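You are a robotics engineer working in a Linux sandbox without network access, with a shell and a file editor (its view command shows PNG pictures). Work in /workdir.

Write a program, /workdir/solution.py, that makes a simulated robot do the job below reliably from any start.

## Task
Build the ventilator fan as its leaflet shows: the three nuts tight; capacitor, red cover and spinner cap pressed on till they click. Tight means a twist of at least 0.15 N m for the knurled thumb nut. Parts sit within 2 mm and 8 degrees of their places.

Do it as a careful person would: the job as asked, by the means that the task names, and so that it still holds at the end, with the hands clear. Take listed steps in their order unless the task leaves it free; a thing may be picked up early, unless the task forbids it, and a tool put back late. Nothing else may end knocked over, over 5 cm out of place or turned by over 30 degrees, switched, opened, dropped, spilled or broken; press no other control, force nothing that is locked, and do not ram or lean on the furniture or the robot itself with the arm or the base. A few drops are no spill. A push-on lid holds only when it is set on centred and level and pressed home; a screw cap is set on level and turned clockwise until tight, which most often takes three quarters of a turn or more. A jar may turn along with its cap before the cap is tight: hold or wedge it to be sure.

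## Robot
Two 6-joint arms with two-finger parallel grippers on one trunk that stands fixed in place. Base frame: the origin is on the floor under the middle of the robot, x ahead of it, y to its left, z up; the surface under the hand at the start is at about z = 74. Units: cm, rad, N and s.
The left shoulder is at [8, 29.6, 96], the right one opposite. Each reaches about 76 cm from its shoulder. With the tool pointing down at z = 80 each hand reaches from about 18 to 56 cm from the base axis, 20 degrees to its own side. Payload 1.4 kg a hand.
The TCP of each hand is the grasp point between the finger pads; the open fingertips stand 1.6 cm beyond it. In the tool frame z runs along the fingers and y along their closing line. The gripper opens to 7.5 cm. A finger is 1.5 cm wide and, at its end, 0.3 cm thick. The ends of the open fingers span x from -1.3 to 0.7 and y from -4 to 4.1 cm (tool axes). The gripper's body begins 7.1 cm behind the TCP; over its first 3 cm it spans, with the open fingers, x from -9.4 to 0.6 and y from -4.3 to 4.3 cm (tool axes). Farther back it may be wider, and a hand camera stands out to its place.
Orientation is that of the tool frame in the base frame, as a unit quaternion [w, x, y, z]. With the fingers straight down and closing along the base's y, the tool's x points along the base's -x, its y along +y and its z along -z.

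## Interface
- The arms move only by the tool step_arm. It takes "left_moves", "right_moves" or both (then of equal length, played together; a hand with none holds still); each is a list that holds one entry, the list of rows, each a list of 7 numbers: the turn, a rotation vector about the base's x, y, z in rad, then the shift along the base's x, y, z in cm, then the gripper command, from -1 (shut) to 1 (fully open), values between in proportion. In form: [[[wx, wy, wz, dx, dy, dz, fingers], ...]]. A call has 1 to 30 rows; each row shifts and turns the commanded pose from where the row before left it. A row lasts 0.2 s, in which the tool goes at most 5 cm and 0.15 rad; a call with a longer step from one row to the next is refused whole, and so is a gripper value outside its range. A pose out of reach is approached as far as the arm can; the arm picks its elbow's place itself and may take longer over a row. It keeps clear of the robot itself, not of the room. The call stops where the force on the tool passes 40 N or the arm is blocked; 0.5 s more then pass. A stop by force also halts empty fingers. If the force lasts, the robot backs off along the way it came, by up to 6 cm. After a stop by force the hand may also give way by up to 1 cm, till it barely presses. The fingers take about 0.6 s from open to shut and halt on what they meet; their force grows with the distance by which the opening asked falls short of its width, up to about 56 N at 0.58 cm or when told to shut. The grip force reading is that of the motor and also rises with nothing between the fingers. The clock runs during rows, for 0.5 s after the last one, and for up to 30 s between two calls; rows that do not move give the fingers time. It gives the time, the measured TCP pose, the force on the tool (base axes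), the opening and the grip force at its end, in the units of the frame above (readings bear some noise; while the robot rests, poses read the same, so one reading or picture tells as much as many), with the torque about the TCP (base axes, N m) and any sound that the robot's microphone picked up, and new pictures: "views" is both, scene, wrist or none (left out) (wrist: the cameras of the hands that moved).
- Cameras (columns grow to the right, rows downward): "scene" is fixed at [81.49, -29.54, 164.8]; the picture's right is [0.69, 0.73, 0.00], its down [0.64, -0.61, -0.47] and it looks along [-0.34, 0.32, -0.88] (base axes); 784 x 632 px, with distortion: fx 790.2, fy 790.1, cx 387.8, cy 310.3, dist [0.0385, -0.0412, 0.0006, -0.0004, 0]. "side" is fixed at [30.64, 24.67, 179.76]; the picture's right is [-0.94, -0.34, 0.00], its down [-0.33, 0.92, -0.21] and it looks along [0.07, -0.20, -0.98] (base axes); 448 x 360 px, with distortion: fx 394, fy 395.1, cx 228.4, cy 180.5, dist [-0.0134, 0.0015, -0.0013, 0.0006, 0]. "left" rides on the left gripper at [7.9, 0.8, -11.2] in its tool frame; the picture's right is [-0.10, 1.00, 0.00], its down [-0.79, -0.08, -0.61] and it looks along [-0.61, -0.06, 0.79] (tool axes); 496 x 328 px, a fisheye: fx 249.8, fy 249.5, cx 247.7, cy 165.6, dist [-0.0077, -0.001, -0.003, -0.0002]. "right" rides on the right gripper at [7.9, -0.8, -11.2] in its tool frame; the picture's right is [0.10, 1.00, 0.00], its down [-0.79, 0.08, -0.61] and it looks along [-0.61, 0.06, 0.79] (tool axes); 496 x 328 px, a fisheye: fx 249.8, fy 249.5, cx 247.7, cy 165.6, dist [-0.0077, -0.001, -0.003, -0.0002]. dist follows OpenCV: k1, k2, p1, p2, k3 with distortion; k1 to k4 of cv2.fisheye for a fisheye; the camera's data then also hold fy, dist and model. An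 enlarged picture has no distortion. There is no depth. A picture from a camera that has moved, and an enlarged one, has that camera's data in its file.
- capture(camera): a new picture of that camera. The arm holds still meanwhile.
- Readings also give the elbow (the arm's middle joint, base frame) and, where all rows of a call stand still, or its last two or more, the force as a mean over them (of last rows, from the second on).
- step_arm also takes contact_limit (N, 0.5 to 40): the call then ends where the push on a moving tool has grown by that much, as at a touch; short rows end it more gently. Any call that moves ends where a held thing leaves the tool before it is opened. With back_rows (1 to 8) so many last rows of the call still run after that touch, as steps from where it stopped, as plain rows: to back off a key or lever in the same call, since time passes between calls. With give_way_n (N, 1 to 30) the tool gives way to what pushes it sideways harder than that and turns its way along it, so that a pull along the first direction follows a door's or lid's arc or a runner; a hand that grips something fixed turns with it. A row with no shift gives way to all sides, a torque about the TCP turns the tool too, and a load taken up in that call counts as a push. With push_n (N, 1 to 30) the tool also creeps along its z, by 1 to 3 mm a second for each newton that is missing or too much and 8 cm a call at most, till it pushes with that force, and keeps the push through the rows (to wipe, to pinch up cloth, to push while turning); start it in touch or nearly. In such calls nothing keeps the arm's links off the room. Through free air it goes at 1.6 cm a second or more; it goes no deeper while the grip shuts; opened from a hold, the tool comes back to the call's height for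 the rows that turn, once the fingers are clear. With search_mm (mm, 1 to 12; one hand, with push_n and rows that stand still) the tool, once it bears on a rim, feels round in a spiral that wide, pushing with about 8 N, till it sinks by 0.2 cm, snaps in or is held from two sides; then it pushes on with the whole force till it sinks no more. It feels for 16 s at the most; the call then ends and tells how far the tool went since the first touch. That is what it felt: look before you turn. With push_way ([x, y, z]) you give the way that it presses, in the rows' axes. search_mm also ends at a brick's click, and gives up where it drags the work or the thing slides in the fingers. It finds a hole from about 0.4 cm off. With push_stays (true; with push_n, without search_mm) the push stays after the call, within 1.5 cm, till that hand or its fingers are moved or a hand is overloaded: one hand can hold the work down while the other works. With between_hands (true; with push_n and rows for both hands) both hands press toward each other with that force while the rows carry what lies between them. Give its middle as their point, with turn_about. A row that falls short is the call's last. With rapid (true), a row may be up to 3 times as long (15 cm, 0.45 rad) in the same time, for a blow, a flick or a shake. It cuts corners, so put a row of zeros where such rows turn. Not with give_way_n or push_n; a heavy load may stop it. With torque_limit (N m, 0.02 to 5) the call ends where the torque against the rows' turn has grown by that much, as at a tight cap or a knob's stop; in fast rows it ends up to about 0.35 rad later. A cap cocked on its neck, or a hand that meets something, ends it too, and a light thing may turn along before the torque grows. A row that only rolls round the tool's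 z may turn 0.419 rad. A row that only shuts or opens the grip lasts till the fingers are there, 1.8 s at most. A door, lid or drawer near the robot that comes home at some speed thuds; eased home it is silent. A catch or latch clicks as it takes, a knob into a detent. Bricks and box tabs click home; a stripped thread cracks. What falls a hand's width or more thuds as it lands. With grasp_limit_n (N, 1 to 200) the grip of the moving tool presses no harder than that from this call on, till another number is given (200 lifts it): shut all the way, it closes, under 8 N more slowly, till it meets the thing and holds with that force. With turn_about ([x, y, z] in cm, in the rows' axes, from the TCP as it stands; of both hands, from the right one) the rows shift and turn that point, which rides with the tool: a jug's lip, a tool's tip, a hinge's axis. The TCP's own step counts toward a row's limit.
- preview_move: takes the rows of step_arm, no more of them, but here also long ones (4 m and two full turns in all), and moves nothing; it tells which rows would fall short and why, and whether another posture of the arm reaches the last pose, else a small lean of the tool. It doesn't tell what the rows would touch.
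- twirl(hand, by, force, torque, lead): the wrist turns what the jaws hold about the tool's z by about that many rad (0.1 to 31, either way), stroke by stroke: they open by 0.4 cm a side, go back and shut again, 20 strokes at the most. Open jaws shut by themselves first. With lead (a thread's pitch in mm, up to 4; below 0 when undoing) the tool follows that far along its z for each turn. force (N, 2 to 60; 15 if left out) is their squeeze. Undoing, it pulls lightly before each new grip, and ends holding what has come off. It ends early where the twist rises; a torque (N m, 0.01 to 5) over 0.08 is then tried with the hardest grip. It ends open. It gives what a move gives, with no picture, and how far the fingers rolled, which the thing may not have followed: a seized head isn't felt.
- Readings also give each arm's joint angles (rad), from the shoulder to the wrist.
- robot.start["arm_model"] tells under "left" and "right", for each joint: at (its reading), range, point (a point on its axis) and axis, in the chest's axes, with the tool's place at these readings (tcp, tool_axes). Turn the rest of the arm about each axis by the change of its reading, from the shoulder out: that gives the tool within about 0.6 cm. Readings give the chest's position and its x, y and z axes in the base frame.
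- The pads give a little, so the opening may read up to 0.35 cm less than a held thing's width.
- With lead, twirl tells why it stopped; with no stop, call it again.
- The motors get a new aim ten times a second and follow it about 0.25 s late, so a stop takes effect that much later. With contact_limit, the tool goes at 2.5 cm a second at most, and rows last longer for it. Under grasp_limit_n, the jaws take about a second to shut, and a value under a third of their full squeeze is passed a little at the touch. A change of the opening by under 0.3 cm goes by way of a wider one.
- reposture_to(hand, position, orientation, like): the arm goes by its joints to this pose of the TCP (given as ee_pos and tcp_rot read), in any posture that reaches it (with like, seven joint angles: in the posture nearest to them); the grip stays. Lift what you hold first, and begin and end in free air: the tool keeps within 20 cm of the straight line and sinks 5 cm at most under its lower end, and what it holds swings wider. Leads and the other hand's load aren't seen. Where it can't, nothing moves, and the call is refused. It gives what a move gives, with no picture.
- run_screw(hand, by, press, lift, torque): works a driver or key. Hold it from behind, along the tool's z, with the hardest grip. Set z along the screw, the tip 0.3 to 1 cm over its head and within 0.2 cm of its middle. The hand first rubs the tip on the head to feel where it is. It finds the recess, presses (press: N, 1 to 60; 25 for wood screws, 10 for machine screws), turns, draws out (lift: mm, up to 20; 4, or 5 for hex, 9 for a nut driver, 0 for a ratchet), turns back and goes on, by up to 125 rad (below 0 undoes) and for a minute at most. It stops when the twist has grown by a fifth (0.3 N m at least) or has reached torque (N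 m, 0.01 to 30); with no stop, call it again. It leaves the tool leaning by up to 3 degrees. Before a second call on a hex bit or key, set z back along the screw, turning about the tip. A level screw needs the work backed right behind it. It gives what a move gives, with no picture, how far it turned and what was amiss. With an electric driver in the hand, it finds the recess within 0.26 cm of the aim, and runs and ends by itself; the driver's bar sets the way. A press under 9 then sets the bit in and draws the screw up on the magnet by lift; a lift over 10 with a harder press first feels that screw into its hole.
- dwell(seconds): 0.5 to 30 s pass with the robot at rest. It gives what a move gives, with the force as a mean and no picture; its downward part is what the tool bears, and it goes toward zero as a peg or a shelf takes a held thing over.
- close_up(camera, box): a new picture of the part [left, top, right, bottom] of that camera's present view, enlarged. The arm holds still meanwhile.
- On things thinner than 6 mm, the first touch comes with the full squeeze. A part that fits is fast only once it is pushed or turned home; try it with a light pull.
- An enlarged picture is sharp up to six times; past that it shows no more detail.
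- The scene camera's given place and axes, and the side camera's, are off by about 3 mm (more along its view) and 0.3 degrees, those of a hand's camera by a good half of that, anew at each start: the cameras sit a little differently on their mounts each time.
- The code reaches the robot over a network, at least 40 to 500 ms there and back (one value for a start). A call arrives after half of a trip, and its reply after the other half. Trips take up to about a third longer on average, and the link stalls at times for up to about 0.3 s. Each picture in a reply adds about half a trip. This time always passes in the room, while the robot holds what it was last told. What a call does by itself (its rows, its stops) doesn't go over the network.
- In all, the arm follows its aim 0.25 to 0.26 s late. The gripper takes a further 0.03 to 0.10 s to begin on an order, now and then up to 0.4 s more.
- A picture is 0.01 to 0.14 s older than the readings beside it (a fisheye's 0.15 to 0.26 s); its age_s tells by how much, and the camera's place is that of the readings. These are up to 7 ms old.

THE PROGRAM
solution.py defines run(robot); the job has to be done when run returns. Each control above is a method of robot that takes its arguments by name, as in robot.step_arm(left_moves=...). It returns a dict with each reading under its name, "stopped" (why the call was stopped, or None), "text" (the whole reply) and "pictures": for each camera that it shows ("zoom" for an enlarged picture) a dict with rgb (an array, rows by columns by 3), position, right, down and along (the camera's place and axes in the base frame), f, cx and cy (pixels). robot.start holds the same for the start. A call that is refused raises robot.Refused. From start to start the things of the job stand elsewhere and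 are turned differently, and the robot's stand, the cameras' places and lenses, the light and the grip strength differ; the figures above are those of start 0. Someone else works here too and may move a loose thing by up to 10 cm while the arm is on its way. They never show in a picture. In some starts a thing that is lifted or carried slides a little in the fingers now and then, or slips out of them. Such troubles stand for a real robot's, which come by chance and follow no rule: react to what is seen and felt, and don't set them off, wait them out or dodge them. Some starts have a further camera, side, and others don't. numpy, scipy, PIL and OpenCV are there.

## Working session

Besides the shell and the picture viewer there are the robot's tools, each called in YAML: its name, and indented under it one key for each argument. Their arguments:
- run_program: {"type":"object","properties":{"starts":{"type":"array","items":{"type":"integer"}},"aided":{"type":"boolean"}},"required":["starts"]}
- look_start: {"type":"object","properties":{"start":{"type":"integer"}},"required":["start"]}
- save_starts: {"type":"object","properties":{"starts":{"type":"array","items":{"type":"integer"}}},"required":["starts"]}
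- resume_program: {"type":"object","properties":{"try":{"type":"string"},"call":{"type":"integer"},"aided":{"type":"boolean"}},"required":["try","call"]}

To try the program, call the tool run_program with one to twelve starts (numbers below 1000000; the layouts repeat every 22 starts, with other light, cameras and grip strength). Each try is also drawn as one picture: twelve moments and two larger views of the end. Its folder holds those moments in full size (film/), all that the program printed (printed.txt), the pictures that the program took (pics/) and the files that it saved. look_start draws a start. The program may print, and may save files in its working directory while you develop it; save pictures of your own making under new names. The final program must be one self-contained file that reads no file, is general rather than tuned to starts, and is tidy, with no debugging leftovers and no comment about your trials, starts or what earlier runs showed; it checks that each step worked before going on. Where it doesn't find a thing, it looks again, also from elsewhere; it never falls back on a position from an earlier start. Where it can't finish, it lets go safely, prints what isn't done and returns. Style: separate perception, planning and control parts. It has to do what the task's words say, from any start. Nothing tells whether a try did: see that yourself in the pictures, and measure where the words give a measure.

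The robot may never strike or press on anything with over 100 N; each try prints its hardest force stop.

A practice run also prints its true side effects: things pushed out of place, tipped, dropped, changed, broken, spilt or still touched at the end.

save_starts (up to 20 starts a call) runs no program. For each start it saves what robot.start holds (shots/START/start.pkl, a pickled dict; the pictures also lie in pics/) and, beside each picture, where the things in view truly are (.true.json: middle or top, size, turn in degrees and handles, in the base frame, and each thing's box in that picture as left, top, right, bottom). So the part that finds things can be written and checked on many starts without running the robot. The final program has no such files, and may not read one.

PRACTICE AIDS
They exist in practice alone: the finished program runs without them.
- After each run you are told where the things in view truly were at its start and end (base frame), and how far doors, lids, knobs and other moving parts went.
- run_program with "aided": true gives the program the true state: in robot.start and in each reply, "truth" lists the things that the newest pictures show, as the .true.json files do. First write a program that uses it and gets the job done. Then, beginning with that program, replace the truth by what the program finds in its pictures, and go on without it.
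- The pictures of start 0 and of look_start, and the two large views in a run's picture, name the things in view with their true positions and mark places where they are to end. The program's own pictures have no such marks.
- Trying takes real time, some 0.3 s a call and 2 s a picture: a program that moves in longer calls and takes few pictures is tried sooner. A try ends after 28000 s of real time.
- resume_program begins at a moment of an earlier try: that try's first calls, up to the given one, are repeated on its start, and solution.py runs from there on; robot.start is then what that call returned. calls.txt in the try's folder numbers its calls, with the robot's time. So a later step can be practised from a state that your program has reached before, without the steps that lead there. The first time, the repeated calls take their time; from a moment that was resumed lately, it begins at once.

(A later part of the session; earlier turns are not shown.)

```bash
cd /workdir; cat src/h_planning.py src/i_arm.py
```

```text
# ======================================================================================
# Planning: clearances, grips, free spots and routes
# ======================================================================================

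class Room:
    """The things on the table, and the bounds of the table itself."""

    def __init__(self):
        self.things = []
        self.near, self.left = 20.0, 40.0

    def of_kind(self, kind):
        return [thing for thing in self.things if thing.kind is kind]

    def without(self, *things):
        return [thing for thing in self.things if thing not in things]

    def around(self, thing):
        """The things that stand in the same column as a thing."""
        return [other for other in self.without(thing) if norm((other.middle - thing.middle)[:2]) < 1]

    def support(self, place):
        """The height of the table or the board under a place."""
        for board in self.of_kind(BOARD):
            if (np.abs(carry(inverse(board.at), [*place[:2], 0])[:2]) < board.solids[0].half[:2]).all():
                return TABLE + 2 * board.solids[0].half[2]
        return TABLE

    def bounds_clearance(self, points):
        x, y, z = points.T
        return min((z - TABLE).min(), (self.left - y).min(), np.maximum(x - self.near, z - TABLE - 14).min())


def clearance(body, corners, things):
    """How far a body with these corners stays from some things; exact up to about 2 cm."""
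    low, high = corners.min(0) - 2, corners.max(0) + 2
    least, clouds = 2.0, []
    for thing in things:
        size = thing.kind.radius + thing.kind.height / 2
        if (thing.middle + size > low).all() and (thing.middle - size < high).all():
            cloud = carry(thing.at, thing.kind.cloud)
            clouds.append(cloud[((cloud > low) & (cloud < high)).all(1)])
            if thing.kind.radius > 2.5:
                least = min(least, thing.distance(corners).min())
    if clouds and len(points := np.vstack(clouds)):
        least = min(least, body.distance(points).min())
    return least


def hand_clearance(room, tool, opening, things):
    """The hand's least distance from the things, and that from the table and its bounds."""
    hand = Body(finger_solids(round(10 * opening)) + PALM + CAMERA_MOUNT, tool)
    corners = hand.outline()
    return clearance(hand, corners, things), room.bounds_clearance(corners)


def load_clearance(room, kind, at, things):
    corners = carry(at, kind.outline)
    return min(clearance(Body(kind.solids, at), corners, things), room.bounds_clearance(corners))


def flipped(thing):
    return thing.at @ turned(np.eye(4), np.pi * EX, thing.kind.middle)


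class Grip:
    """A way to hold a thing: hold is the tool's pose in the thing's frame at the pose start."""

    def __init__(self, start, hold, width, lean):
        self.start, self.hold, self.width, self.lean = start, hold, width, lean
        self.opening = min(width + 1.6, WIDEST)

    @property
    def tool(self):
        return self.start @ self.hold


def closing_lines(at, width):
    """The level lines along which the fingers can close on a band, in its thing's frame, and the widths."""
    up = at[2, :3]
    if not np.isscalar(width):
        return [(sign * line, w) for line, w in zip((EX, EY), width) for sign in (1, -1) if abs(line @ up) < 0.35]
    if abs(up[2]) > 0.98:
        return [(rot([0, 0, angle])[:, 1], width) for angle in np.radians(np.arange(0, 360, 10))]
    return [(sign * unit(np.cross(EZ, up)), width) for sign in (1, -1)]


def grips(room, thing, leans):
    """Ways to hold a thing. Their lean is the tilt that the tool has when the thing is upright."""
    starts = [thing.at] + [flipped(thing)] * thing.kind.two_ended
    floor = min(thing.outline()[:, 2].min(), room.support(thing.middle))
    for at, (band, low, high) in itertools.product(starts, thing.kind.bands):
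        for (line, width), lean in itertools.product(closing_lines(at, band), leans):
            turn = tool_turn(np.arctan2(-line[0], line[1]), lean)
            sine, _, cosine = -(at[:3, :3] @ turn)[2]
            if cosine < 0.55:
                continue
            depth = np.clip((high - low) / 2, 0.25, 0.9)
            lowest = min(low + depth * max(0, np.cos(lean)) + 0.58 * abs(np.sin(lean)), high - 0.15)
            for height in [lowest] + [high - 0.45] * int(lean < -0.3 and high - lowest > 0.7):
                room_below = carry(at, EZ * height)[2] - floor - 0.17
                beyond = min(depth, (room_below - 0.58 * abs(sine)) / cosine)
                yield Grip(at, pose(turn, EZ * height - turn[:, 2] * (FINGERTIP - beyond)), width, lean)


def awkwardness(arm, tools):
    """A cost for how near its limits an arm comes at some poses; None if one is out of reach."""
    worst = 0.0
    for tool in tools:
        q = arm.calibration.readings(tool)
        if q is None:
            return None
        worst = max(worst, 0.25 * abs(q[5]) + 0.4 * abs(q[4] - np.pi / 2) + 2 * max(0, 0.7 - q[2])
                    + 4 * max(0, 0.1 - limit_margin(q)))
    return worst


def backed_off(tool, distance):
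    return shifted(tool, -distance * tool[:3, 2])


def crowding(room, tools, opening, things, least=0.05):
    """A cost for how near the hand comes to things at some poses; None if it meets one."""
    worst = 0.0
    for tool in tools:
        from_things, from_bounds = hand_clearance(room, tool, opening, things)
        if from_things < least or from_bounds < 0.05:
            return None
        worst = max(worst, 3 * max(0, 0.7 - from_things))
    return worst


def cheapest(options, surcharge, patience=100):
    """The best of some (cost, option) pairs once a further cost, dear to work out, is added."""
    best, best_cost, tried = None, np.inf, 0
    for cost, option in sorted(options, key=lambda pair: pair[0]):
        if cost >= best_cost or tried > patience:
            break
        extra = surcharge(option)
        tried += best is not None
        if extra is not None and cost + extra < best_cost:
            best, best_cost = option, cost + extra
    return best, best_cost


def best_grip(room, arm, thing, leans, own_cost):
    """The best grip with which an arm can lift a thing, and its cost. own_cost gives None for a useless grip."""
    others, options = room.without(thing), []
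    if norm((thing.middle - arm.linkage.base)[:2]) < 74:
        for grip in grips(room, thing, leans):
            if arm.linkage.joints(grip.tool) is not None and (cost := own_cost(grip)) is not None:
                options.append((cost, grip))

    def surcharge(grip):
        reach = awkwardness(arm, [grip.tool, shifted(grip.tool, 1.5 * EZ), backed_off(grip.tool, 4)])
        if reach is None or hand_clearance(room, grip.tool, grip.width + 0.4, [thing])[0] < 0:
            return None
        way_in = [backed_off(grip.tool, distance) for distance in (0, 1.5, 3)]
        for spare, extra in ((1.6, 0.0), (1.0, 0.4), (0.6, 1.0)):
            grip.opening = min(grip.width + spare, WIDEST)
            if (cost := crowding(room, way_in, grip.opening, others)) is not None:
                return reach + cost + extra
        return None

    return cheapest(options, surcharge)


def best_release(room, arm, hold, width, places, rise, things):
    """The best of some places for a held thing, reached from so far above, and its cost."""
    options = []
    for place in places:
        tools = [shifted(place @ hold, EZ * height) for height in (0, rise / 2, rise)]
        cost = awkwardness(arm, tools + [shifted(tools[0], -0.7 * EZ)])
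        if cost is not None:
            options.append((cost, (place, tools)))
    best, cost = cheapest(options, lambda option: crowding(room, option[1], width + 0.6, things), 20)
    return best and best[0], cost


def widest_opening(room, tool, width, things):
    """How far the fingers can open from a width, there and on their way out."""
    for spare in (1.6, 1.2, 0.8):
        opening = min(width + spare, WIDEST)
        if all(hand_clearance(room, backed_off(tool, back), opening, things)[0] > 0.2 for back in (0, 1.5)):
            return opening
    return min(width + 0.5, WIDEST)


def way_out(room, tool, thing):
    """How far the hand must back off till its fingers are past a thing."""
    for distance in np.arange(2.0, 12, 0.5):
        if hand_clearance(room, backed_off(tool, distance), 0, [thing])[0] > 1.2:
            return distance
    return 12.0


def turns_of(at, period):
    return [at @ upright(0, 0, 0, angle) for angle in np.arange(0, 2 * np.pi - 0.01, period or np.radians(10))]


def free_spots(room, thing, keep_clear=()):
    """Places on the table with room round them, each with how much room it has."""
    x, y = np.meshgrid(np.arange(room.near + 6, 50, 2.0), np.arange(-42, room.left - 7, 2.0))
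    spots = np.stack([x.ravel(), y.ravel(), np.full(x.size, TABLE + 0.3)], 1)
    gaps = np.full(len(spots), 9.0)
    for other in [*room.without(thing), *keep_clear]:
        gaps = np.minimum(gaps, footprint_distance(other, spots) - thing.kind.radius)
    return [(spot[:2], gap) for spot, gap in zip(spots, gaps) if gap > 1.5]


def footprint_distance(thing, points):
    corners = thing.outline()[:, :2]
    planes = ConvexHull(corners).equations
    return (points[:, :2] @ planes[:, :2].T + planes[:, 2]).max(1)


def raised(arm, tool, height):
    """Joint readings for the tool lifted to a height, and drawn in as far as that takes."""
    tool = shifted(tool, EZ * max(0, height - tool[2, 3]))
    inward = unit((arm.linkage.base - tool[:3, 3]) * [1, 1, 0])
    for pull in sorted(range(-12, 25), key=abs):
        q = arm.calibration.readings(shifted(tool, inward * pull))
        if q is not None:
            return q
    return None


def route(room, arm, goal):
    """Joint readings along the lowest way to the goal's on which the hand and its load stay clear."""
    things = room.without(arm.load)

    def gap(q):
        tool = arm.calibration.tool(q)
        least = min(hand_clearance(room, tool, arm.opening, things))
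        if arm.load:
            least = min(least, load_clearance(room, arm.load.kind, tool @ inverse(arm.hold), things))
        return least

    ends = [(arm.linkage.tool(q)[:3, 3], gap(q)) for q in (arm.q, goal)]
    best, best_shortfall = [arm.q, goal], np.inf
    for height in (0, 80, 84, 88, 92, 96, 100):
        vias = [raised(arm, arm.calibration.tool(q), height) for q in (arm.q, goal)]
        path = [arm.q] + [q for q in vias if q is not None] + [goal]
        shortfall = 0.0
        for q in strung(np.array(path), 0.04):
            place = arm.linkage.tool(q)[:3, 3]
            wanted = min(1.8, *(free - 0.15 + 0.3 * norm((place - end)[:2]) for end, free in ends))
            shortfall = max(shortfall, wanted - gap(q))
            if shortfall >= best_shortfall:
                break
        if shortfall < best_shortfall:
            best, best_shortfall = path, shortfall
        if shortfall <= 0:
            break
    return best


# ======================================================================================
# Control: one arm
# ======================================================================================

NUDGE = np.array([1.0] * 3 + [0.05] * 3)
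STIFFNESS = 5.5


class Setback(Exception):
    """A step did not go as planned; it may be tried again."""


class Link:
    """The robot and its newest readings."""

    def __init__(self, robot):
        self.robot, self.readings, self.snaps = robot, dict(robot.start), 0

    def call(self, control, **arguments):
        try:
            reply = getattr(self.robot, control)(**arguments)
        except self.robot.Refused as refusal:
            raise Setback(f"the robot refused {control}: {refusal}") from refusal
        self.readings.update(reply)
        self.snaps += any(line.startswith("heard") and ("snap" in line or "click" in line)
                          for line in reply["text"].splitlines())
        return reply

    def close_up(self, camera, box):
        return self.call("close_up", camera=camera, box=[int(round(side)) for side in box])["pictures"]["zoom"]


def box_round(pixels, size, margin, aspect=1.0):
    """A box inside a picture of that size, round some pixels, not enlarged more than is sharp."""
    low, high = np.clip([pixels.min(0) - margin, pixels.max(0) + margin], 0, size)
    width = np.clip(max((high - low) * [1, aspect]), size[0] / 6, min(size[0], size[1] * aspect))
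    extent = np.array([width, width / aspect])
    corner = np.clip((low + high - extent) / 2, 0, size - extent)
    return [*corner, *(corner + extent)]


class Arm:
    """Moves one hand. Poses of the tool are true ones, as the calibration tells them."""

    def __init__(self, link, side):
        self.link, self.side = link, side
        self.linkage = Linkage(side, link.readings["chest position"])
        self.optics = link.robot.start["pictures"][side]
        self.aim = self.linkage.tool(self.q)
        self.calibration = Calibration(self.linkage, inverse(self.aim) @ camera_pose(self.optics))
        self.fingers = 1.0
        self.load, self.hold = None, None

    def reading(self, name):
        return self.link.readings[f"{self.side}_{name}"]

    @property
    def q(self):
        return np.delete(self.reading("joint angles"), 2)

    @property
    def tool(self):
        return self.calibration.tool(self.q)

    @property
    def opening(self):
        return self.reading("gripper_width")

    def send(self, rows, **options):
        """Plays rows of shifts and turns. It gives why the arm was stopped, if it was."""
        for first in range(0, len(rows), 30):
            moves = [[*map(float, row[3:]), *map(float, row[:3]), self.fingers] for row in rows[first:first + 30]]
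            stopped = self.link.call("step_arm", **{f"{self.side}_moves": [moves]}, **options)["stopped"]
            if stopped:
                self.aim = self.linkage.tool(self.q)
            if stopped and self.load and "left the tool" in stopped:
                raise Setback(f"the {self.load.kind.name} slipped out of the fingers")
            if stopped:
                return stopped
        return None

    def play(self, joints, rest=0, **options):
        aims = [self.aim] + [self.linkage.tool(q) for q in joints]
        self.aim = aims[-1]
        return self.send([offset_between(a, b) for a, b in itertools.pairwise(aims)] + [np.zeros(6)] * rest, **options)

    def follow(self, path, speed=18.0):
        """Goes through some joint readings, starting and ending gently."""
        fine = np.vstack([strung(np.array(path), 0.02), path[-1]])
        tools = [self.linkage.tool(q) for q in fine]
        steps = np.array([offset_between(a, b) for a, b in itertools.pairwise(tools)])
        times = np.r_[0, np.cumsum(np.maximum(norm(steps[:, :3]) / speed, norm(steps[:, 3:]) / 0.65) + 1e-9)]
        count = int(times[-1] / 0.2) + 3
        pace = np.minimum(np.minimum(np.arange(count), np.arange(count)[::-1]) * 0.4 + 0.25, 1)
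        at_times = np.cumsum(pace) / pace.sum() * times[-1]
        self.aim = tools[0]
        joints = np.column_stack([np.interp(at_times, times, column) for column in fine.T])
        if stopped := self.play(joints, rest=1):
            raise Setback(f"the {self.side} arm was stopped on its way: {stopped}")

    def glide(self, goal, speed=5.0, rest=0, spin=0.5, **options):
        """Goes straight to a pose. It gives why the arm was stopped, if it was."""
        start = self.calibration.tool(self.linkage.joints(self.aim))
        offset = offset_between(start, goal)
        count = int(max(norm(offset[:3]) / (0.2 * speed), norm(offset[3:]) / (0.2 * spin))) + 1
        joints = [self.calibration.readings(nudged(start, offset * (k + 1) / count), -0.1) for k in range(count)]
        if any(q is None for q in joints):
            raise Setback(f"the {self.side} arm cannot reach that far")
        return self.play(joints, rest, **options)

    def settle(self, goal, across=0.07, along=0.12, tries=6):
        """Makes up for the joints' lag till the fingertips are at a pose. It gives what is left."""
        self.glide(goal, rest=1)
        for attempt in range(tries + 1):
            error = offset_between(self.tool, goal)
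            if attempt == tries or norm(error[:2]) < across and abs(error[2]) < along and norm(error[3:]) < 0.015:
                return error
            self.send([np.clip(0.7 * error, -NUDGE, NUDGE)])

    def set_fingers(self, opening, **options):
        self.fingers = float(np.clip(2 * opening / WIDEST - 1, -1, 1))
        self.send([np.zeros(6)] * 3, **options)

    def push(self, force, seconds, **options):
        """Pushes straight down, then eases off to a light touch."""
        self.send([np.zeros(6)] * round(seconds / 0.2), push_n=force, push_way=[0, 0, -1], **options)
        self.send([np.zeros(6)] * 10, push_n=1, push_way=[0, 0, -1])
        self.aim[2, 3] = self.reading("ee_pos")[2] - np.clip(self.reading("mean force")[2] / STIFFNESS, 0, 1.5)

    def wiggle(self, force):
        """Bears down for a moment while the aim circles, too little to slide but enough to free a jam."""
        depth = self.aim[2, 3] - self.reading("ee_pos")[2] + force / STIFFNESS
        angles = np.arange(15) * np.pi / 3
        swell = np.minimum(np.minimum(np.arange(15), np.arange(15)[::-1]) / 2, 1)
        path = np.stack([0.4 * np.cos(angles), 0.4 * np.sin(angles), -depth + 0 * angles], 1) * swell[:, None]
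        self.send([np.r_[step, 0, 0, 0] for step in np.diff(path, axis=0)])

    def picture_of(self, points, margin=1.0):
        """A picture round some points, and the joint readings when it was taken."""
        camera = self.tool @ self.calibration.lens()
        local = carry(inverse(camera), points)
        across = norm(local[:, :2])
        pixels = local[:, :2] * (np.arctan2(across, local[:, 2]) / across)[:, None] * self.optics["f"]
        pixels += [self.optics["cx"], self.optics["cy"]]
        size = np.array(self.optics["rgb"].shape[1::-1])
        margin *= self.optics["f"] / norm(local.mean(0))
        picture = self.link.close_up(self.side, box_round(pixels, size, margin))
        q = self.linkage.joints(camera_pose(picture) @ inverse(self.calibration.mount))
        return picture, self.q if q is None else q
```

```bash
cd /workdir; cat src/j_job.py dev/exp.py dev/exp2.py
```

```text
# ======================================================================================
# Control: looking, taking and putting down
# ======================================================================================

PARKED = {"left": np.array([0.0, -0.45, 1.9, 1.5, 1.571, 0]), "right": np.array([0.6, -0.45, 1.9, 1.5, 1.571, 0])}


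def degrees(first, last, step=5):
    return np.radians(np.arange(first, last + 1, step))


class Bench:
    """Both arms at the table."""

    def __init__(self, robot):
        self.link = Link(robot)
        self.arms = [Arm(self.link, side) for side in SIDES]
        self.room = Room()

    def park(self, arm):
        if np.abs(arm.q - PARKED[arm.side]).max() > 0.1:
            arm.follow(route(self.room, arm, PARKED[arm.side]))

    def travel(self, arm, tool):
        for other in self.arms:
            if other is not arm:
                self.park(other)
        goal = arm.calibration.readings(tool, 0)
        if goal is None:
            raise Setback(f"the {arm.side} arm cannot reach that far")
        arm.follow(route(self.room, arm, goal))

    def in_view(self, arm, *besides):
        if arm.load:
            arm.load.at = arm.tool @ inverse(arm.hold)
        return [thing for thing in self.room.without(*besides) if norm(thing.middle - arm.tool[:3, 3]) < 30]

    def look_at(self, arm, thing, again=False):
        """Corrects a thing's pose, and that of all that is fitted to it. It tells whether the thing is there."""
        shot, before = arm.picture_of(thing.outline(), 0.8 + 2 * thing.error), thing.at
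        found = locate(arm.calibration, shot, thing, arm.opening, self.in_view(arm, thing), again)
        for part in thing.fitted:
            part.at = thing.at @ inverse(before) @ part.at
        return found

    def sight(self, arm, thing, spread):
        shot = arm.picture_of(thing.outline(), 0.8)
        return sight(arm.calibration, shot, thing, spread, arm.opening, self.in_view(arm, thing))

    def look_at_load(self, arm):
        others = self.in_view(arm, arm.load)
        shot = arm.picture_of(arm.load.outline(), 0.6)
        hold = locate_held(arm.calibration, shot, arm.load, arm.hold, arm.opening, others)
        if hold is None:
            raise Setback(f"the {arm.load.kind.name} does not lie right in the fingers")
        arm.hold = hold

    def calibrate(self, arm, landmark):
        """Looks at a thing from several sides."""
        way = (landmark.middle - arm.linkage.base) * [1, 1, 0]
        bearing, seen = np.arctan2(way[1], way[0]), 0
        for swerve, tilt, distance in ((0, 0.1, 32), (1.1, 0, 28), (-1.1, 0, 28), (0, 0.6, 30)):
            turn = tool_turn(bearing + swerve, tilt)
            aimed = arm.calibration.lens()[:3, 3] + distance * np.array([-0.35, 0, 0.94])
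            tool = pose(turn, landmark.at[:3, 3] - turn @ aimed)
            tools = [shifted(tool, EZ * max(0, 89 - tool[2, 3]) - pull * unit(way)) for pull in range(0, 30, 2)]
            tool = next((tool for tool in tools if arm.calibration.readings(tool, 0.08) is not None), None)
            if tool is not None:
                self.travel(arm, tool)
                landmark.error = 0.15
                seen += self.look_at(arm, landmark, again=seen > 0)
        if not seen:
            raise Setback(f"the hand does not see the {landmark.kind.name}")

    def take(self, arm, thing, leans, own_cost):
        """Looks at a thing from near by, grips it and lifts it."""
        grip, _ = best_grip(self.room, arm, thing, leans, own_cost)

        def near_by(option):
            cost = own_cost(option)
            return None if cost is None else cost + 2 * norm(offset_between(arm.tool, option.tool)[3:])

        for _ in range(3):
            if grip is None:
                raise Setback(f"no grip on the {thing.kind.name}")
            back = way_out(self.room, grip.tool, thing)
            arm.fingers = 2 * grip.opening / WIDEST - 1
            self.travel(arm, backed_off(grip.tool, back))
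            if not self.look_at(arm, thing):
                raise Setback(f"the {thing.kind.name} is not where it was")
            grip, _ = best_grip(self.room, arm, thing, leans, near_by)
            if grip and norm(offset_between(arm.tool, backed_off(grip.tool, back)) * [1, 1, 1, 5, 5, 5]) < 2:
                break
        else:
            raise Setback(f"no steady grip on the {thing.kind.name}")
        arm.fingers = 2 * grip.opening / WIDEST - 1
        arm.settle(backed_off(grip.tool, back - 0.8), 0.15, 0.3, 2)
        arm.glide(backed_off(grip.tool, 0.6))
        arm.settle(grip.tool, 0.09, 0.09)
        tool = arm.tool
        arm.set_fingers(0)
        if abs(arm.opening - grip.width + 0.1) > 0.35:
            arm.set_fingers(grip.opening)
            arm.glide(backed_off(grip.tool, back))
            raise Setback(f"the fingers missed the {thing.kind.name}")
        arm.load, arm.hold = thing, inverse(grip.start) @ tool
        arm.hold[:3, 3] -= arm.hold[:3, 1] * (arm.hold[:3, 1] @ arm.hold[:3, 3])
        arm.glide(shifted(tool, 1.5 * EZ), rest=1)
        self.look_at_load(arm)

    def let_go(self, arm):
        thing, tool = arm.load, arm.tool
        thing.at, arm.load = tool @ inverse(arm.hold), None
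        arm.set_fingers(widest_opening(self.room, tool, arm.opening, self.room.without(thing)))
        self.withdraw(arm, tool, thing)

    def withdraw(self, arm, tool, thing):
        back = max(way_out(self.room, tool, other) for other in [thing, *self.room.around(thing)])
        if arm.glide(backed_off(tool, back), rest=1):
            arm.glide(backed_off(tool, back), rest=1)

    def put_down(self, arm, place):
        thing = arm.load
        self.travel(arm, shifted(place @ arm.hold, 1.5 * EZ))
        self.look_at_load(arm)
        arm.settle(shifted(place @ arm.hold, 0.5 * EZ), 0.2, 0.2, 3)
        arm.glide(shifted(place @ arm.hold, -0.3 * EZ), 2.0, rest=1)
        self.let_go(arm)
        thing.at, thing.error = place, 0.25
        if not self.look_at(arm, thing):
            raise Setback(f"the {thing.kind.name} did not stay where it was put")


# ======================================================================================
# Control: the job
# ======================================================================================

PECKS = [(0, 0), (0, 0), (0.18, 0), (-0.18, 0), (0, 0.16), (0, -0.16), (0.34, 0), (-0.34, 0),
         (0.2, 0.18), (-0.2, -0.18), (0.2, -0.18), (-0.2, 0.18)]


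class Job(Bench):
    def __init__(self, robot):
        super().__init__(robot)
        self.steps = leaflet()

    @property
    def frame(self):
        return self.room.of_kind(FRAME)[0]

    def bring_near(self, thing):
        arm = min(self.arms, key=lambda arm: norm(thing.middle - arm.linkage.base))
        self.take(arm, thing, degrees(-20, 55), lambda grip: abs(grip.lean))
        spots = sorted(free_spots(self.room, thing), key=lambda spot: abs(norm(spot[0] - arm.linkage.base[:2]) - 36) * 0.1 - min(spot[1], 5) + 0.05 * norm(spot[0] - self.frame.middle[:2]))
        for spot, _ in spots[:20]:
            place, _ = best_release(self.room, arm, arm.hold, arm.opening, turns_of(upright(*spot, TABLE), 0), 1.5, self.room.without(thing))
            if place is not None:
                return self.put_down(arm, place)
        raise Setback("no free spot")

    def fetch(self, step):
        """Gets a part into a hand in a way that suits its place."""
        leans, own_cost = degrees(0, np.degrees(step.lean)), lambda grip: abs(grip.lean)
        for _ in range(4):
            loose = [thing for thing in self.room.of_kind(step.kind) if thing not in self.frame.fitted]
            options = [(best_grip(self.room, arm, thing, leans, own_cost)[1], arm, thing) for arm in self.arms for thing in loose]
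            cost, arm, thing = min(options, key=lambda option: option[0])
            if np.isfinite(cost):
                self.take(arm, thing, leans, own_cost)
                return arm
            self.bring_near(loose[0])
        raise Setback("cannot fetch")

    def look_at_frame(self, arm):
        if not self.look_at(arm, self.frame):
            raise Setback("the frame is not where it was")

    def look_at_shaft(self, arm):
        """Finds how the rotor leans in its bearing."""
        rotor = self.rotor
        rotor.at = self.frame.at @ next(step.place for step in self.steps if step.kind is ROTOR)
        fit = self.sight(arm, rotor, spread_of([0.03, 0.03, 0.04], 0.025, pivot=0.7 * EZ))
        if fit.score > 0.15:
            rotor.at = fit.at

    def seat(self, step, place, height=0.0):
        """A part's pose so far over its place; near the shaft's tip it follows the shaft's lean."""
        at = shifted(self.frame.at @ place, height * EZ)
        if step.on_shaft:
            tip = carry(self.rotor.at, ROTOR.height * EZ)
            at = shifted(at, (tip - self.frame.at[:3, 3]) * [1, 1, 0] * np.clip((at[2, 3] - tip[2]) / 3 + 1.3, 0, 1))
        return at

    @property
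    def rotor(self):
        return next(part for part in self.frame.fitted if part.kind is ROTOR)

    def height_over(self, arm, place):
        return (arm.tool @ inverse(arm.hold))[2, 3] - (self.frame.at @ place)[2, 3]

    def choose_place(self, arm, step):
        """How the held part is best turned in its place, and how far over its seat the fingers must leave it."""
        places = [self.frame.at @ at for at in turns_of(step.place, step.period)]
        if step.kind is NUT:
            return self.stroke_range(arm, step)[0], 0.0
        for short in np.arange(0, step.short + 0.01, 0.125):
            place, _ = best_release(self.room, arm, arm.hold, arm.opening, [shifted(at, short * EZ) for at in places],
                                    step.gates[0] + 2, self.room.without(arm.load))
            if place is not None:
                return inverse(self.frame.at) @ shifted(place, -short * EZ), short
        raise Setback(f"no way to set the {step.kind.name} in")

    def stroke_range(self, arm, step):
        """A nut's place, turned to where a stroke of the hand begins, and how far that stroke can go."""
        places = turns_of(step.place, 0)[::-1]
        things = self.room.without(arm.load)
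        tools = [self.frame.at @ at @ arm.hold for at in places]
        free = [awkwardness(arm, [tool, shifted(tool, 3 * EZ)]) is not None
                and crowding(self.room, [tool], 3.2, things) is not None
                and crowding(self.room, [tool], 3.2, [t for t in things if t.kind is ROTOR], 0.4) is not None
                for tool in tools]
        runs = [len(list(itertools.takewhile(bool, free[k:] + free[:k]))) - 1 for k in range(len(free))]
        first, count = int(np.argmax(runs)), min(max(runs), 17)
        if count < 4:
            raise Setback("no room to turn the nut")
        return places[(first + (max(runs) - count) // 2) % len(places)], count * 2 * np.pi / len(places)

    def line_up(self, arm, step, place, gate, aside):
        """Holds the part just over a gate, and so far aside of where the pictures put it."""
        self.look_at_load(arm)
        self.look_at_frame(arm)
        if step.on_shaft and gate == step.gates[0]:
            self.look_at_shaft(arm)
        arm.settle(shifted(self.seat(step, place, gate + 0.3), aside) @ arm.hold, 0.07, 0.15, 5)

    def lower(self, arm, step, place, height, aside):
        """Lowers the held part to a height over its place, a little at a time. It tells whether it got there."""
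        level, stride = self.height_over(arm, place), 1.0
        while level > height:
            level, stride = max(level - stride, height), 2.0
            arm.glide(shifted(self.seat(step, place, level - 0.3), aside) @ arm.hold, 3.0, rest=1)
            for force in (6, 9, None):
                before = self.height_over(arm, place)
                if before < level + 0.22:
                    break
                if force is None:
                    return False
                arm.wiggle(force)
        return True

    def press_in(self, arm, step, place, aside):
        """Presses the held part in from its last gate. It tells whether it clicked."""
        snaps, gate = self.link.snaps, step.gates[-1]
        self.lower(arm, step, place, max(gate - 0.45, 0), aside)
        for force in (14, 22, 30):
            if self.link.snaps > snaps or self.height_over(arm, place) > gate - 0.15 and force > 14:
                break
            arm.push(force, 2.4)
        return self.link.snaps > snaps or self.height_over(arm, place) < 0.1

    def set_in(self, arm, step):
        """Lowers the held part into its place; where it lands on a rim, it tries again a little aside."""
        place, short = self.choose_place(arm, step)
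        self.travel(arm, self.seat(step, place, step.gates[0] + 1.6) @ arm.hold)
        ahead, aside = unit((self.frame.at @ place @ arm.hold)[:3, 1] * [1, 1, 0]), np.zeros(3)
        for gate, height in zip(step.gates, [gate + 0.7 for gate in step.gates[1:]] + [short]):
            middle = aside
            for peck, (along, across) in enumerate(PECKS):
                aside = middle + along * np.cross(ahead, EZ) + across * ahead
                if peck:
                    arm.glide(shifted(self.seat(step, place, gate + 1.7), aside) @ arm.hold)
                if peck or gate == step.gates[0]:
                    arm.glide(shifted(self.seat(step, place, gate + 0.9), aside) @ arm.hold, rest=1)
                    self.line_up(arm, step, place, gate, aside)
                else:
                    arm.settle(shifted(self.seat(step, place, gate + 0.3), aside) @ arm.hold, 0.07, 0.2, 2)
                if step.kind is NUT:
                    return place
                if (self.press_in(arm, step, place, aside) if step.clicks and gate == step.gates[-1]
                        else self.lower(arm, step, place, height, aside)):
                    break
            else:
                arm.glide(self.seat(step, place, step.gates[0] + 2.5) @ arm.hold)
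                raise Setback(f"the {step.kind.name} does not go in")
        return place

    def misfit(self, arm, step, place):
        """How far over its seat a part is seen, and its tilt; None if it is not seen there."""
        thing = step.thing
        self.look_at_frame(arm)
        thing.at = self.seat(step, place)
        fit = self.sight(arm, thing, spread_of([0.08, 0.08, 0.4], [0.06, 0.06, 0.03], pivot=thing.kind.middle))
        if fit.score < 0.17:
            return None
        seen = Thing(thing.kind, fit.at)
        return seen.middle[2] - thing.middle[2], seen.tilt


RESUME=None
def truth(job,kind,near):
    c=[t for t in job.link.readings.get('truth',[]) if KINDS.get(t['name'].split()[-1]) is kind]
    if c:
        t=min(c,key=lambda t:norm(np.array(t['centre'])-near));say('TRUE',kind.name,t['centre'],t['foot_top_z'],t['yaw'],'tilt',t['tilt'])
KINDS={'frame':FRAME,'tube':TUBE,'bearing':BEARING,'stator':STATOR,'rotor':ROTOR,'spacer':SPACER,'shield':SHIELD,'collar':COLLAR,'propeller':PROPELLER,'carrier':FUSE,'nut':NUT}
def begin(robot):
    job=Job(robot);room=job.room;room.left=50
    room.things=[Thing(KINDS[t['name'].split()[-1]],upright(*t['centre'][:2],t['foot_top_z'][0],np.radians(t['yaw']))) for t in robot.start['truth'] if t['name'].split()[-1] in KINDS]
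    sc=View(pickle.load(open('/workdir/shots/0/start.pkl','rb'))['pictures']['scene'])
    room.things+=[Thing(BOARD,upright(52.3,26,74)),Thing(CAPACITOR,upright(*sc.at_height([473,112],76.5)[:2],74)),Thing(CAP,upright(*sc.at_height([631,233],75)[:2],74),.6),Thing(COVER,upright(*sc.at_height([175,422],75.6)[:2],74,0),.6)]
    cover=room.things[-1];job.park(job.arms[1]);s2=View(robot.start['pictures']['scene']);v=View(job.link.close_up('scene',box_round(s2.project(cover.outline()),s2.size,20,784/632)))
    cover.at=max((_search([v],Body(COVER.solids,cover.at@upright(0,0,0,a)),spread_of([.4,.4,.05],[.003,.003,.2])) for a in np.arange(10)*.314),key=lambda f:f.score).at
    L,R=job.arms
    for arm in job.arms: job.calibrate(arm,job.frame)
    job.take(L,job.frame,degrees(0,40),lambda g:abs(g.lean))
    job.put_down(L,upright(36.5,-.2,74,-np.pi/2));truth(job,FRAME,0)
    return job
def run(robot):
    job=restore(RESUME,robot) if RESUME else begin(robot)
    for k,step in enumerate(job.steps):
        if step.thing or k<3: continue
        checkpoint(job,'s%d'%k)
        job.link.call('capture',camera='scene')
        T=[t for t in job.link.readings['truth'] if KINDS.get(t['name'].split()[-1]) is step.kind];mine=job.room.of_kind(step.kind)
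        new=[t for t in T if all(norm(np.array(t['centre'])-m.middle)>1.8 for m in mine)];lost=[m for m in mine if m not in job.frame.fitted and all(norm(np.array(t['centre'])-m.middle)>1.8 for t in T)]
        for t in new:
            if lost: m=min(lost,key=lambda m:norm(np.array(t['centre'])-m.middle));m.at=upright(*t['centre'][:2],t['foot_top_z'][0],np.radians(t['yaw']));say('MOVED',m.kind.name)
        try:
            arm=job.fetch(step);thing=arm.load;place=job.set_in(arm,step)
            if step.kind is NUT:
                checkpoint(job,'n%d'%k);tool=arm.tool
                job.lower(arm,step,place,step.gates[0]-.25,np.zeros(3));job.look_at_load(arm);job.height_over(arm,place)
                arm.load=None;thing.at=job.seat(step,place,.9);hz=arm.hold[2,3]
                for it in range(6):
                    q0=arm.q;t0=arm.tool;r=job.link.call('twirl',hand=arm.side,by=[3,12,20,31,31,31][it],force=20,torque=.25,lead=0.8);arm.aim=arm.linkage.tool(arm.q)
                    say('q',q0,arm.q,'w',arm.opening,'moved',offset_between(t0,arm.tool),'F',arm.reading('ft_force'));job.height_over(arm,place)
                    job.look_at_frame(arm);f=job.sight(arm,thing,spread_of([.05,.05,.4],.03));truth(job,NUT,thing.middle);truth(job,FRAME,0)
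                    if f.score>.17: thing.at=f.at
                    h=thing.at[2,3]-job.seat(step,place)[2,3];say('nut height',h)
                    if h<.12 and it>0 and 'twist' in r['text'] or r['stopped']: break
                    if h>1.4 or h<-.5 or f.score<.17: break
                    arm.fingers=2*3.0/WIDEST-1
                    arm.glide(job.seat(step,place,h+.5)@arm.hold);arm.settle(job.seat(step,place,h)@arm.hold,.08,.1,4)
                arm.load=thing
            job.let_go(arm);step.thing=thing;job.frame.fitted.append(thing)
            m=job.misfit(arm,step,place);truth(job,step.kind,thing.middle)
        except Setback as e:
            print(e)
            if 'not where it was' in str(e) and 'frame' not in str(e):
                job.link.call('capture',camera='scene')
                T=[t for t in job.link.readings['truth'] if KINDS.get(t['name'].split()[-1]) is step.kind]
                say(T)
            if k<12: break
            if job.arms[0].load or job.arms[1].load: break
    for arm in job.arms: job.park(arm)
START=int(os.getcwd().split('start')[-1].split('_')[0])
def refresh(job,kind):
    job.link.call('capture',camera='scene')
    T=[t for t in job.link.readings['truth'] if KINDS.get(t['name'].split()[-1]) is kind];mine=job.room.of_kind(kind)
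    new=[t for t in T if all(norm(np.array(t['centre'])-m.middle)>1.8 for m in mine)];lost=[m for m in mine if m not in job.frame.fitted and all(norm(np.array(t['centre'])-m.middle)>1.8 for t in T)]
    for t in new:
        if lost: m=min(lost,key=lambda m:norm(np.array(t['centre'])-m.middle));m.at=upright(*t['centre'][:2],t['foot_top_z'][0],np.radians(t['yaw']));m.error=.5;say('MOVED',m.kind.name)
def survey_run(robot):
    job=Job(robot);job.room.left=60;log=[]
    def keep(tag,p,**k): log.append(dict(tag=tag,pic={**{a:b for a,b in p.items() if a!='rgb'},'png':cv2.imencode('.png',p['rgb'][...,::-1])[1]},**k))
    for arm in job.arms: job.park(arm)
    r=job.link.call('capture',camera='scene');keep('full',r['pictures']['scene'],truth=r.get('truth'))
    for i in range(3):
        for j in range(3): keep('tile',job.link.close_up('scene',[i*246,j*198,i*246+292,j*198+236]))
    room=job.room;room.things=[Thing(KINDS[t['name'].split()[-1]],upright(*t['centre'][:2],t['foot_top_z'][0],np.radians(t['yaw']))) for t in robot.start['truth'] if t['name'].split()[-1] in KINDS and t['tilt']<5]
    rng=np.random.default_rng(START);res=[]
    for arm in job.arms:
        try:
            job.calibrate(arm,job.frame);sg=SIDES[arm.side]
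            for x,y,tilt in ((30,30,.15),(44,30,.3),(42,8,.3),(28,2,.15)):
                job.travel(arm,pose(tool_turn(np.arctan2(sg*y-arm.linkage.base[1],x-6),tilt),(x,sg*y,91)));arm.send([np.zeros(6)])
                for box in ([84,0,412,328],[0,0,248,248],[248,0,496,248],[124,0,372,248]):
                    p=job.link.close_up(arm.side,box);keep('hand',p,cam=arm.tool@arm.calibration.lens(),tool=arm.tool,box=box)
        except Setback as e: say(e)
    pickle.dump(log,open('log.pkl','wb'))
    for arm in job.arms:
        sg=SIDES[arm.side]
        for x,y in ((30,0),(35,-3),(27,12)):
            for S in rng.permutation(5):
                head=np.arctan2(sg*y-arm.linkage.base[1],x-6)+rng.uniform(-.5,.5)
                goal=pose(tool_turn(head),(x+rng.uniform(-1,1),sg*y+rng.uniform(-1,1),86.5))
                job.travel(arm,pose(tool_turn(0),(27+rng.uniform(-4,4),sg*22,88)))
                E=[];err=lambda h:offset_between(arm.tool,shifted(goal,h*EZ))
                job.travel(arm,shifted(goal,(1.6 if S==0 else 2.4)*EZ));n0=_n[0]
                if S==0:
                    arm.glide(shifted(goal,.9*EZ),rest=1);E.append(arm.settle(shifted(goal,.3*EZ),.07,.15,5))
                    arm.glide(shifted(goal,-.1*EZ),3.0,rest=1);E.append(err(-.1));arm.glide(shifted(goal,-.6*EZ),3.0,rest=1);E.append(err(-.6))
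                else:
                    gain,rows,rest,rots={1:(.7,2,1,1),2:(.9,1,0,1),3:(.7,2,0,9),4:(.7,3,2,2)}[S];h=2.4
                    for k in range(7):
                        e=err(h);c=np.r_[gain*e[:2],(e[2] if k==0 else .5*e[2])-.45,e[3:]*gain*(k<rots)]*(1 if k<6 else np.array([0,0,1,0,0,0]));h-=.45
                        arm.send([c/rows]*rows+[np.zeros(6)]*rest);E.append(err(h))
                res.append(dict(S=S,side=arm.side,at=(x,y),E=np.array(E),calls=_n[0]-n0,head=head))
                pickle.dump(res,open('settle.pkl','wb'))
def nut_state(job,arm,step,place,thing):
    job.look_at_frame(arm);f=job.sight(arm,thing,spread_of([.05,.05,.3],.03));truth(job,NUT,thing.middle);truth(job,FRAME,0)
    if f.score>.17: thing.at=f.at
    h=thing.at[2,3]-job.seat(step,place)[2,3];say('nut height',h);return h
def nut_run(robot):
    job=begin(robot)
    for k,step in enumerate(job.steps):
        if step.kind not in (TUBE,SHIELD,NUT): continue
        step.on_shaft=False
        if step.kind is SHIELD: step.gates=step.gates[1:]
        checkpoint(job,'s%d'%k)
        try:
            for attempt in range(3):
                refresh(job,step.kind)
                try: arm=job.fetch(step);break
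                except Setback as e:
                    if attempt==2 or any(a.load for a in job.arms): raise
                    for a in job.arms: job.park(a)
            thing=arm.load;place=job.set_in(arm,step)
            if step.kind is NUT:
                span=job.stroke_range(arm,step)[1];say('span',span)
                job.lower(arm,step,place,step.gates[0]-.25,np.zeros(3));job.look_at_load(arm);h=job.height_over(arm,place)
                arm.load=None;thing.at=job.seat(step,place,h)
                if START in (0,22):
                    for it in range(6):
                        q0=arm.q;t0=arm.tool;r=job.link.call('twirl',hand=arm.side,by=[1,2.5,12,31,31,31][it],force=15,torque=.25,lead=0.8);arm.aim=arm.linkage.tool(arm.q)
                        say('q',q0,arm.q,'w',arm.opening,'moved',offset_between(t0,arm.tool),'F',arm.reading('ft_force'));job.height_over(arm,place)
                        arm.fingers=2*arm.opening/WIDEST-1;h0=h;h=nut_state(job,arm,step,place,thing)
                        if h<.12 and it>1 and h0-h<.1 or h>1.4 or h<-.5: break
                        arm.fingers=2*3.0/WIDEST-1
                        arm.glide(job.seat(step,place,h+.5)@arm.hold);arm.settle(job.seat(step,place,h)@arm.hold,.08,.1,4)
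                else:
                    stops=0
                    for it in range(40):
                        arm.fingers=2*(2.18-.2)/WIDEST-1 if it else -1
                        if it: arm.send([np.zeros(6)])
                        g=arm.reading('grasp_force');end=job.seat(step,place@upright(0,0,0,-span),h-(.3 if it<3 else 0))@arm.hold
                        st=arm.glide(end,spin=1.6,rapid=True,torque_limit=.15) if not stops else arm.glide(end,spin=.4,torque_limit=.28)
                        say('stroke',it,'grip',g,arm.reading('grasp_force'),arm.opening,'err',offset_between(arm.tool,end),'T',arm.reading('wrist_torque'),'F',arm.reading('ft_force'))
                        stops+=bool(st)
                        arm.set_fingers(3.0);back=job.seat(step,place,h)@arm.hold;arm.glide(back,spin=2.0,rapid=True);say('back',offset_between(arm.tool,back))
                        if it%3==0 or st:
                            h=nut_state(job,arm,step,place,thing);back=job.seat(step,place,h)@arm.hold;arm.settle(back,.15,.12,2)
                            if h>1.4 or h<-.5: break
                        if stops>=3 or stops and not st and h<.15 and it%3==0: break
                arm.load=thing
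            job.let_go(arm);step.thing=thing;job.frame.fitted.append(thing)
            m=job.misfit(arm,step,place);truth(job,step.kind,thing.middle)
        except Setback as e:
            print(e);break
    for arm in job.arms: job.park(arm)
def run(robot): (nut_run if START%22==0 else survey_run)(robot)
```

```bash
cd /workdir; cat dev/trace.py dev/data.py dev/lib.py dev/bundle.py dev/calls.py build.sh
```

```text
# dev only: tracing and recording
import pickle,time,os,json
np.set_printoptions(precision=2,suppress=True,linewidth=220,legacy='1.25')
_log=open('trace.txt','w');_depth=[0];_link=[None];_fits=open('fits.pkl','wb');_n=[0]
def say(*a):
    t=_link[0].readings['t'] if _link[0] else 0
    print('%d %.0f'%(_n[0],t),' '*_depth[0]+' '.join(str(x) for x in a),file=_log,flush=True)
def _fmt(x):
    if isinstance(x,Thing): return '%s%s'%(x.kind.name.split()[-1],np.round(x.at[:3,3],1))+(' T%d'%np.degrees(x.tilt) if x.tilt>.1 else '')
    if isinstance(x,Arm): return x.side[0].upper()
    if isinstance(x,np.ndarray): return str(x[:3,3] if x.shape==(4,4) else x) if x.size<=16 else '..'
    if type(x).__name__=='Step': return 'step:'+x.kind.name
    if isinstance(x,(float,np.floating)): return '%.2f'%x
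    if isinstance(x,tuple): return ' '.join(map(_fmt,x))
    if isinstance(x,(int,str,bool,np.bool_)) or x is None: return str(x)
    return ''
def traced(owner,name,enter=True):
    f=getattr(owner,name)
    def g(self,*a,**k):
        if enter: say(name,*map(_fmt,a))
        _depth[0]+=1
        try: r=f(self,*a,**k)
        except Setback as e:
            if not getattr(e,'said',0): say('SETBACK',e);e.said=1
            raise
        finally: _depth[0]-=1
        if not enter: say(name,*map(_fmt,a),'->',_fmt(r))
        return r
    setattr(owner,name,g)
_call=Link.call;_rec=open('replies.pkl','wb')
def _recorded(self,control,**k):
    _link[0]=self;r=_call(self,control,**k);_n[0]+=1
    pickle.dump((control,k,{**r,'pictures':{c:{a:b for a,b in p.items() if a!='rgb'} for c,p in r.get('pictures',{}).items()}}),_rec);_rec.flush()
    extra=[l[:300] for l in r['text'].split('\n') if not l.startswith(('t:','left','right','chest','stops so far','stopped'))] if control not in('close_up','capture') else []
    if extra or r.get('stopped'): say('!!',control,r.get('stopped'),*extra)
    return r
Link.call=_recorded
_search=search_pose
def search_pose(views,body,spread,others=(),*a,**k):
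    f=_search(views,body,spread,others,*a,**k);d=offset_between(body.at,f.at)
    name=[v.name for v in globals().values() if isinstance(v,Kind) and v.solids is body.solids]
    say('fit',*name,'s%.2f sh%.2f'%(f.score,f.share),'d',d[:3],np.round(np.degrees(d[3:]),1),'chi%.0f'%(d@np.linalg.solve(spread,d)))
    nm=lambda o:o.kind.name if isinstance(o,Thing) else round(20*o.solids[1].corners[:,1].min())
    pickle.dump(dict(n=_n[0],name=name,cam=views[0].at,f=views[0].f,c=views[0].centre,prior=body.at,spread=spread,at=f.at,score=f.score,others=[(nm(o),o.at) for o in others]),_fits);_fits.flush()
    return f
for _m in 'calibrate take put_down bring_near fetch line_up let_go set_in work_in press_home screw_on survey recover shift drag'.split():
    if hasattr(Job,_m): traced(Job,_m)
for _m in 'lower height_over misfit press_in choose_place'.split():
    if hasattr(Job,_m): traced(Job,_m,False)
traced(Arm,'settle',False);traced(Arm,'push');traced(Arm,'wiggle')
def _plain(v): return v.name if isinstance(v,Kind) else None
def checkpoint(job,tag):
    class P(pickle.Pickler):
        def persistent_id(self,o):
            if o is job.link.robot: return ('robot',)
            if isinstance(o,type) and globals().get(o.__name__) is o: return ('class',o.__name__)
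            if isinstance(o,Kind): return ('kind',o.name)
            for k in _ALL:
                if o is k.solids: return ('solids',k.name)
    with open('state_%s_%d.pkl'%(tag,_n[0]),'wb') as f: P(f).dump(job.__dict__)
_ALL=[v for v in list(globals().values()) if isinstance(v,Kind)]
def restore(path,robot):
    K={k.name:k for k in _ALL}
    class U(pickle.Unpickler):
        def persistent_load(self,p): return robot if p[0]=='robot' else globals()[p[1]] if p[0]=='class' else K[p[1]] if p[0]=='kind' else K[p[1]].solids
    job=Job.__new__(Job);job.__dict__=U(open(path,'rb')).load();_link[0]=job.link
    fresh=leaflet()
    for a,b in zip(fresh,job.steps): a.thing=b.thing
    job.steps=fresh
    return job
import pickle,cv2,numpy as np
def load(run):
    L=pickle.load(open(f'/workdir/runs/{run}/log.pkl','rb'))
    for e in L:
        e['pic']['rgb']=cv2.imdecode(e['pic'].pop('png'),1)[...,::-1].copy()
    return L
def sheet(ims,name,cols=3,size=None,labels=None):
    ims=[np.ascontiguousarray(i) for i in ims]
    if size: ims=[cv2.resize(i,(size,int(size*i.shape[0]/i.shape[1])),interpolation=cv2.INTER_AREA if size<i.shape[1] else cv2.INTER_CUBIC) for i in ims]
    H=max(i.shape[0] for i in ims);W=max(i.shape[1] for i in ims)
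    rows=(len(ims)+cols-1)//cols;out=np.zeros((H*rows,W*cols,3),np.uint8)
    for k,i in enumerate(ims):
        if i.ndim==2: i=np.dstack([i]*3)
        i=i.copy()
        if labels: cv2.putText(i,str(labels[k]),(4,16),0,.5,(255,255,0),1,cv2.LINE_AA)
        out[k//cols*H:k//cols*H+i.shape[0],k%cols*W:k%cols*W+i.shape[1]]=i
    cv2.imwrite('/workdir/v/'+name+'.jpg',out[...,::-1],[1,92])
import glob,sys
sys.path.insert(0,'/workdir/dev')
for _f in sorted(glob.glob('/workdir/src/*.py')): exec(compile(open(_f).read(),_f,'exec'))
from data import *
import json,time,os
np.set_printoptions(precision=2,suppress=True,linewidth=170,legacy='1.25')
KINDS={'frame':FRAME,'tube':TUBE,'bearing':BEARING,'stator':STATOR,'rotor':ROTOR,'spacer':SPACER,'shield':SHIELD,'collar':COLLAR,'propeller':PROPELLER,'carrier':FUSE,'nut':NUT}
def true_things(tr):
    return [Thing(KINDS[t['name'].split()[-1]],upright(*t['centre'][:2],t['foot_top_z'][0],np.radians(t['yaw']))) for t in tr if t['name'].split()[-1] in KINDS]
def shot(st): return json.load(open(f'/workdir/shots/{st%22}/pics/000_scene.true.json'))['things']
def draw(view,bodies,others=(),crop=True,up=2):
    im=cv2.resize(view.rgb,None,fx=up,fy=up,interpolation=cv2.INTER_CUBIC) if up!=1 else view.rgb.copy();allp=[]
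    for b in bodies:
        e=Edges(view,b,others);_,px,_=e.in_picture(b.at);allp.append(px)
        for p,w in zip(px,e.weights): cv2.circle(im,tuple(np.round(((p+.5)*up-.5)*16).astype(int).tolist()),12,(0,255,0) if w>.6 else (255,0,255),-1,cv2.LINE_AA,4)
    px=np.vstack(allp) if allp else []
    if crop and len(px):
        c=(px.min(0)+px.max(0))/2*up;h=((px.max(0)-px.min(0)).max()/2+15)*up
        im=cv2.getRectSubPix(im,(int(2*h),int(2*h)),tuple(c))
    return im
exec(open('/workdir/dev/lib.py').read())
from scipy.spatial import cKDTree
BYNAME={v.name:v for v in list(globals().values()) if isinstance(v,Kind)}
def stream(path):
    f=open(path,'rb')
    while True:
        try: yield pickle.load(f)
        except EOFError: return
def zoom_files(run):
    ns=[k+1 for k,r in enumerate(stream(f'/workdir/runs/{run}/replies.pkl')) if r[0]=='close_up']
    fs=sorted(glob.glob(f'/workdir/runs/{run}/pics/*_zoom.png'),key=lambda p:int(os.path.basename(p).split('_')[0]))
    return dict(zip(ns,fs))
def fits(run,name=None):
    out=[];files=zoom_files(run)
    for e in stream(f'/workdir/runs/{run}/fits.pkl'):
        if name and e['name']!=[name]: continue
        p=files.get(e['n'])
        if p is None: continue
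        rgb=cv2.imread(p)[...,::-1].copy()
        e['view']=View(dict(rgb=rgb,f=e['f'],cx=e['c'][0],cy=e['c'][1]),e['cam'])
        e['others']=[Thing(BYNAME[n],a) if isinstance(n,str) else gripper_body(a,n/10) for n,a in e['others']]
        out.append(e)
    return out
def bundle(make,p0,obs,free=None,iters=(4,3,2.5,2,1.5,1.5),psig=.15,slack=(1,.1)):
    free=free or list(p0);p=dict(p0);SP=spread_of(*slack)
    for rad in iters:
        S=make(p);n=len(free);A=np.eye(n)/psig**2;b=-np.array([p[k]-p0[k] for k in free])/psig**2
        DS=[make({**p,k:p[k]+1e-4}) for k in free];sc=[]
        for o in obs:
            v,oth=o['view'],o['others'];sp_=o.get('sp',SP)
            f=fit_pose([v],Body(S,o['at']),o.get('anchor',o['at']),sp_,oth,reach=rad);at=o['at']=f.at;sc.append(f.score)
            e=Edges(v,Body(S,at),oth);eye=carry(inverse(at),v.eye);sp=6/v.scale(at[:3,3])
            if len(e.points)<8: continue
            allp=lambda S_:np.concatenate([x[0] for s in S_ for x in s.edges(eye,sp)])
            P=allp(S);idx=cKDTree(P).query(e.points)[1]
            world,nr,off,worth=e.match(at,rad)
            loc=(world-v.eye)@v.at[:3,:3];d=loc[:,2:]
            sl=np.hstack([nr,-(nr*loc[:,:2]).sum(1,keepdims=True)/d])*v.f/d@v.at[:3,:3].T
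            Jp=np.hstack([sl,np.cross(world-at[:3,3],sl)]);Jd=np.zeros((len(idx),n))
            for j,D in enumerate(DS):
                Q=allp(D)
                if Q.shape==P.shape:
                    dq=(Q-P)[idx]/1e-4;dq[norm(dq)>30]=0;Jd[:,j]=((dq@at[:3,:3].T)*sl).sum(1)
            w=e.weights*worth**2/(1+(off/(.6*rad))**2)**2/(2+rad**2)
            H=Jp.T*w@Jp+np.linalg.inv(sp_);C=Jd.T*w@Jp
            A+=Jd.T*w@Jd-C@np.linalg.solve(H,C.T);b+=Jd.T@(w*off)
            v.tensors.clear()
        dx=np.linalg.solve(A,b)
        for k,x in zip(free,dx): p[k]+=x
        print(rad,'score %.3f'%np.mean(sc))
    sd=np.sqrt(np.diag(np.linalg.inv(A)))
    print(' '.join('%s=%.3f(%d)'%(k,p[k],s*1000) for k,s in zip(free,sd)))
    return p
import sys;exec(open('/workdir/dev/bundle.py').read())
run,h,a,b=sys.argv[1],sys.argv[2],int(sys.argv[3]),int(sys.argv[4])
R=list(stream(f'/workdir/runs/{run}/replies.pkl'))
for n in range(a,b+1):
    c,k,r=R[n-1]
    if h+'_ee_pos' not in r: print(n,c);continue
    m=np.array(k[h+'_moves'][0]) if h+'_moves' in k else np.zeros((0,7))
    print(n,c[:5],len(m),m[:,3:6].sum(0),np.degrees(m[:,:3].sum(0)).round(1),{a:b for a,b in k.items() if 'moves' not in a and a!='push_way'} or '',r['t'],r[h+'_ee_pos'],r[h+'_ft_force'],r[h+'_wrist_torque'][2],r[h+'_gripper_width'],r['stopped'] or '')
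#!/bin/bash
# usage: build.sh [extra dev files...]
cd /workdir; cat src/*.py "$@" | python -c "import sys;print(sys.stdin.read().rstrip())" > solution.py; python -m py_compile solution.py && wc -l solution.py
```

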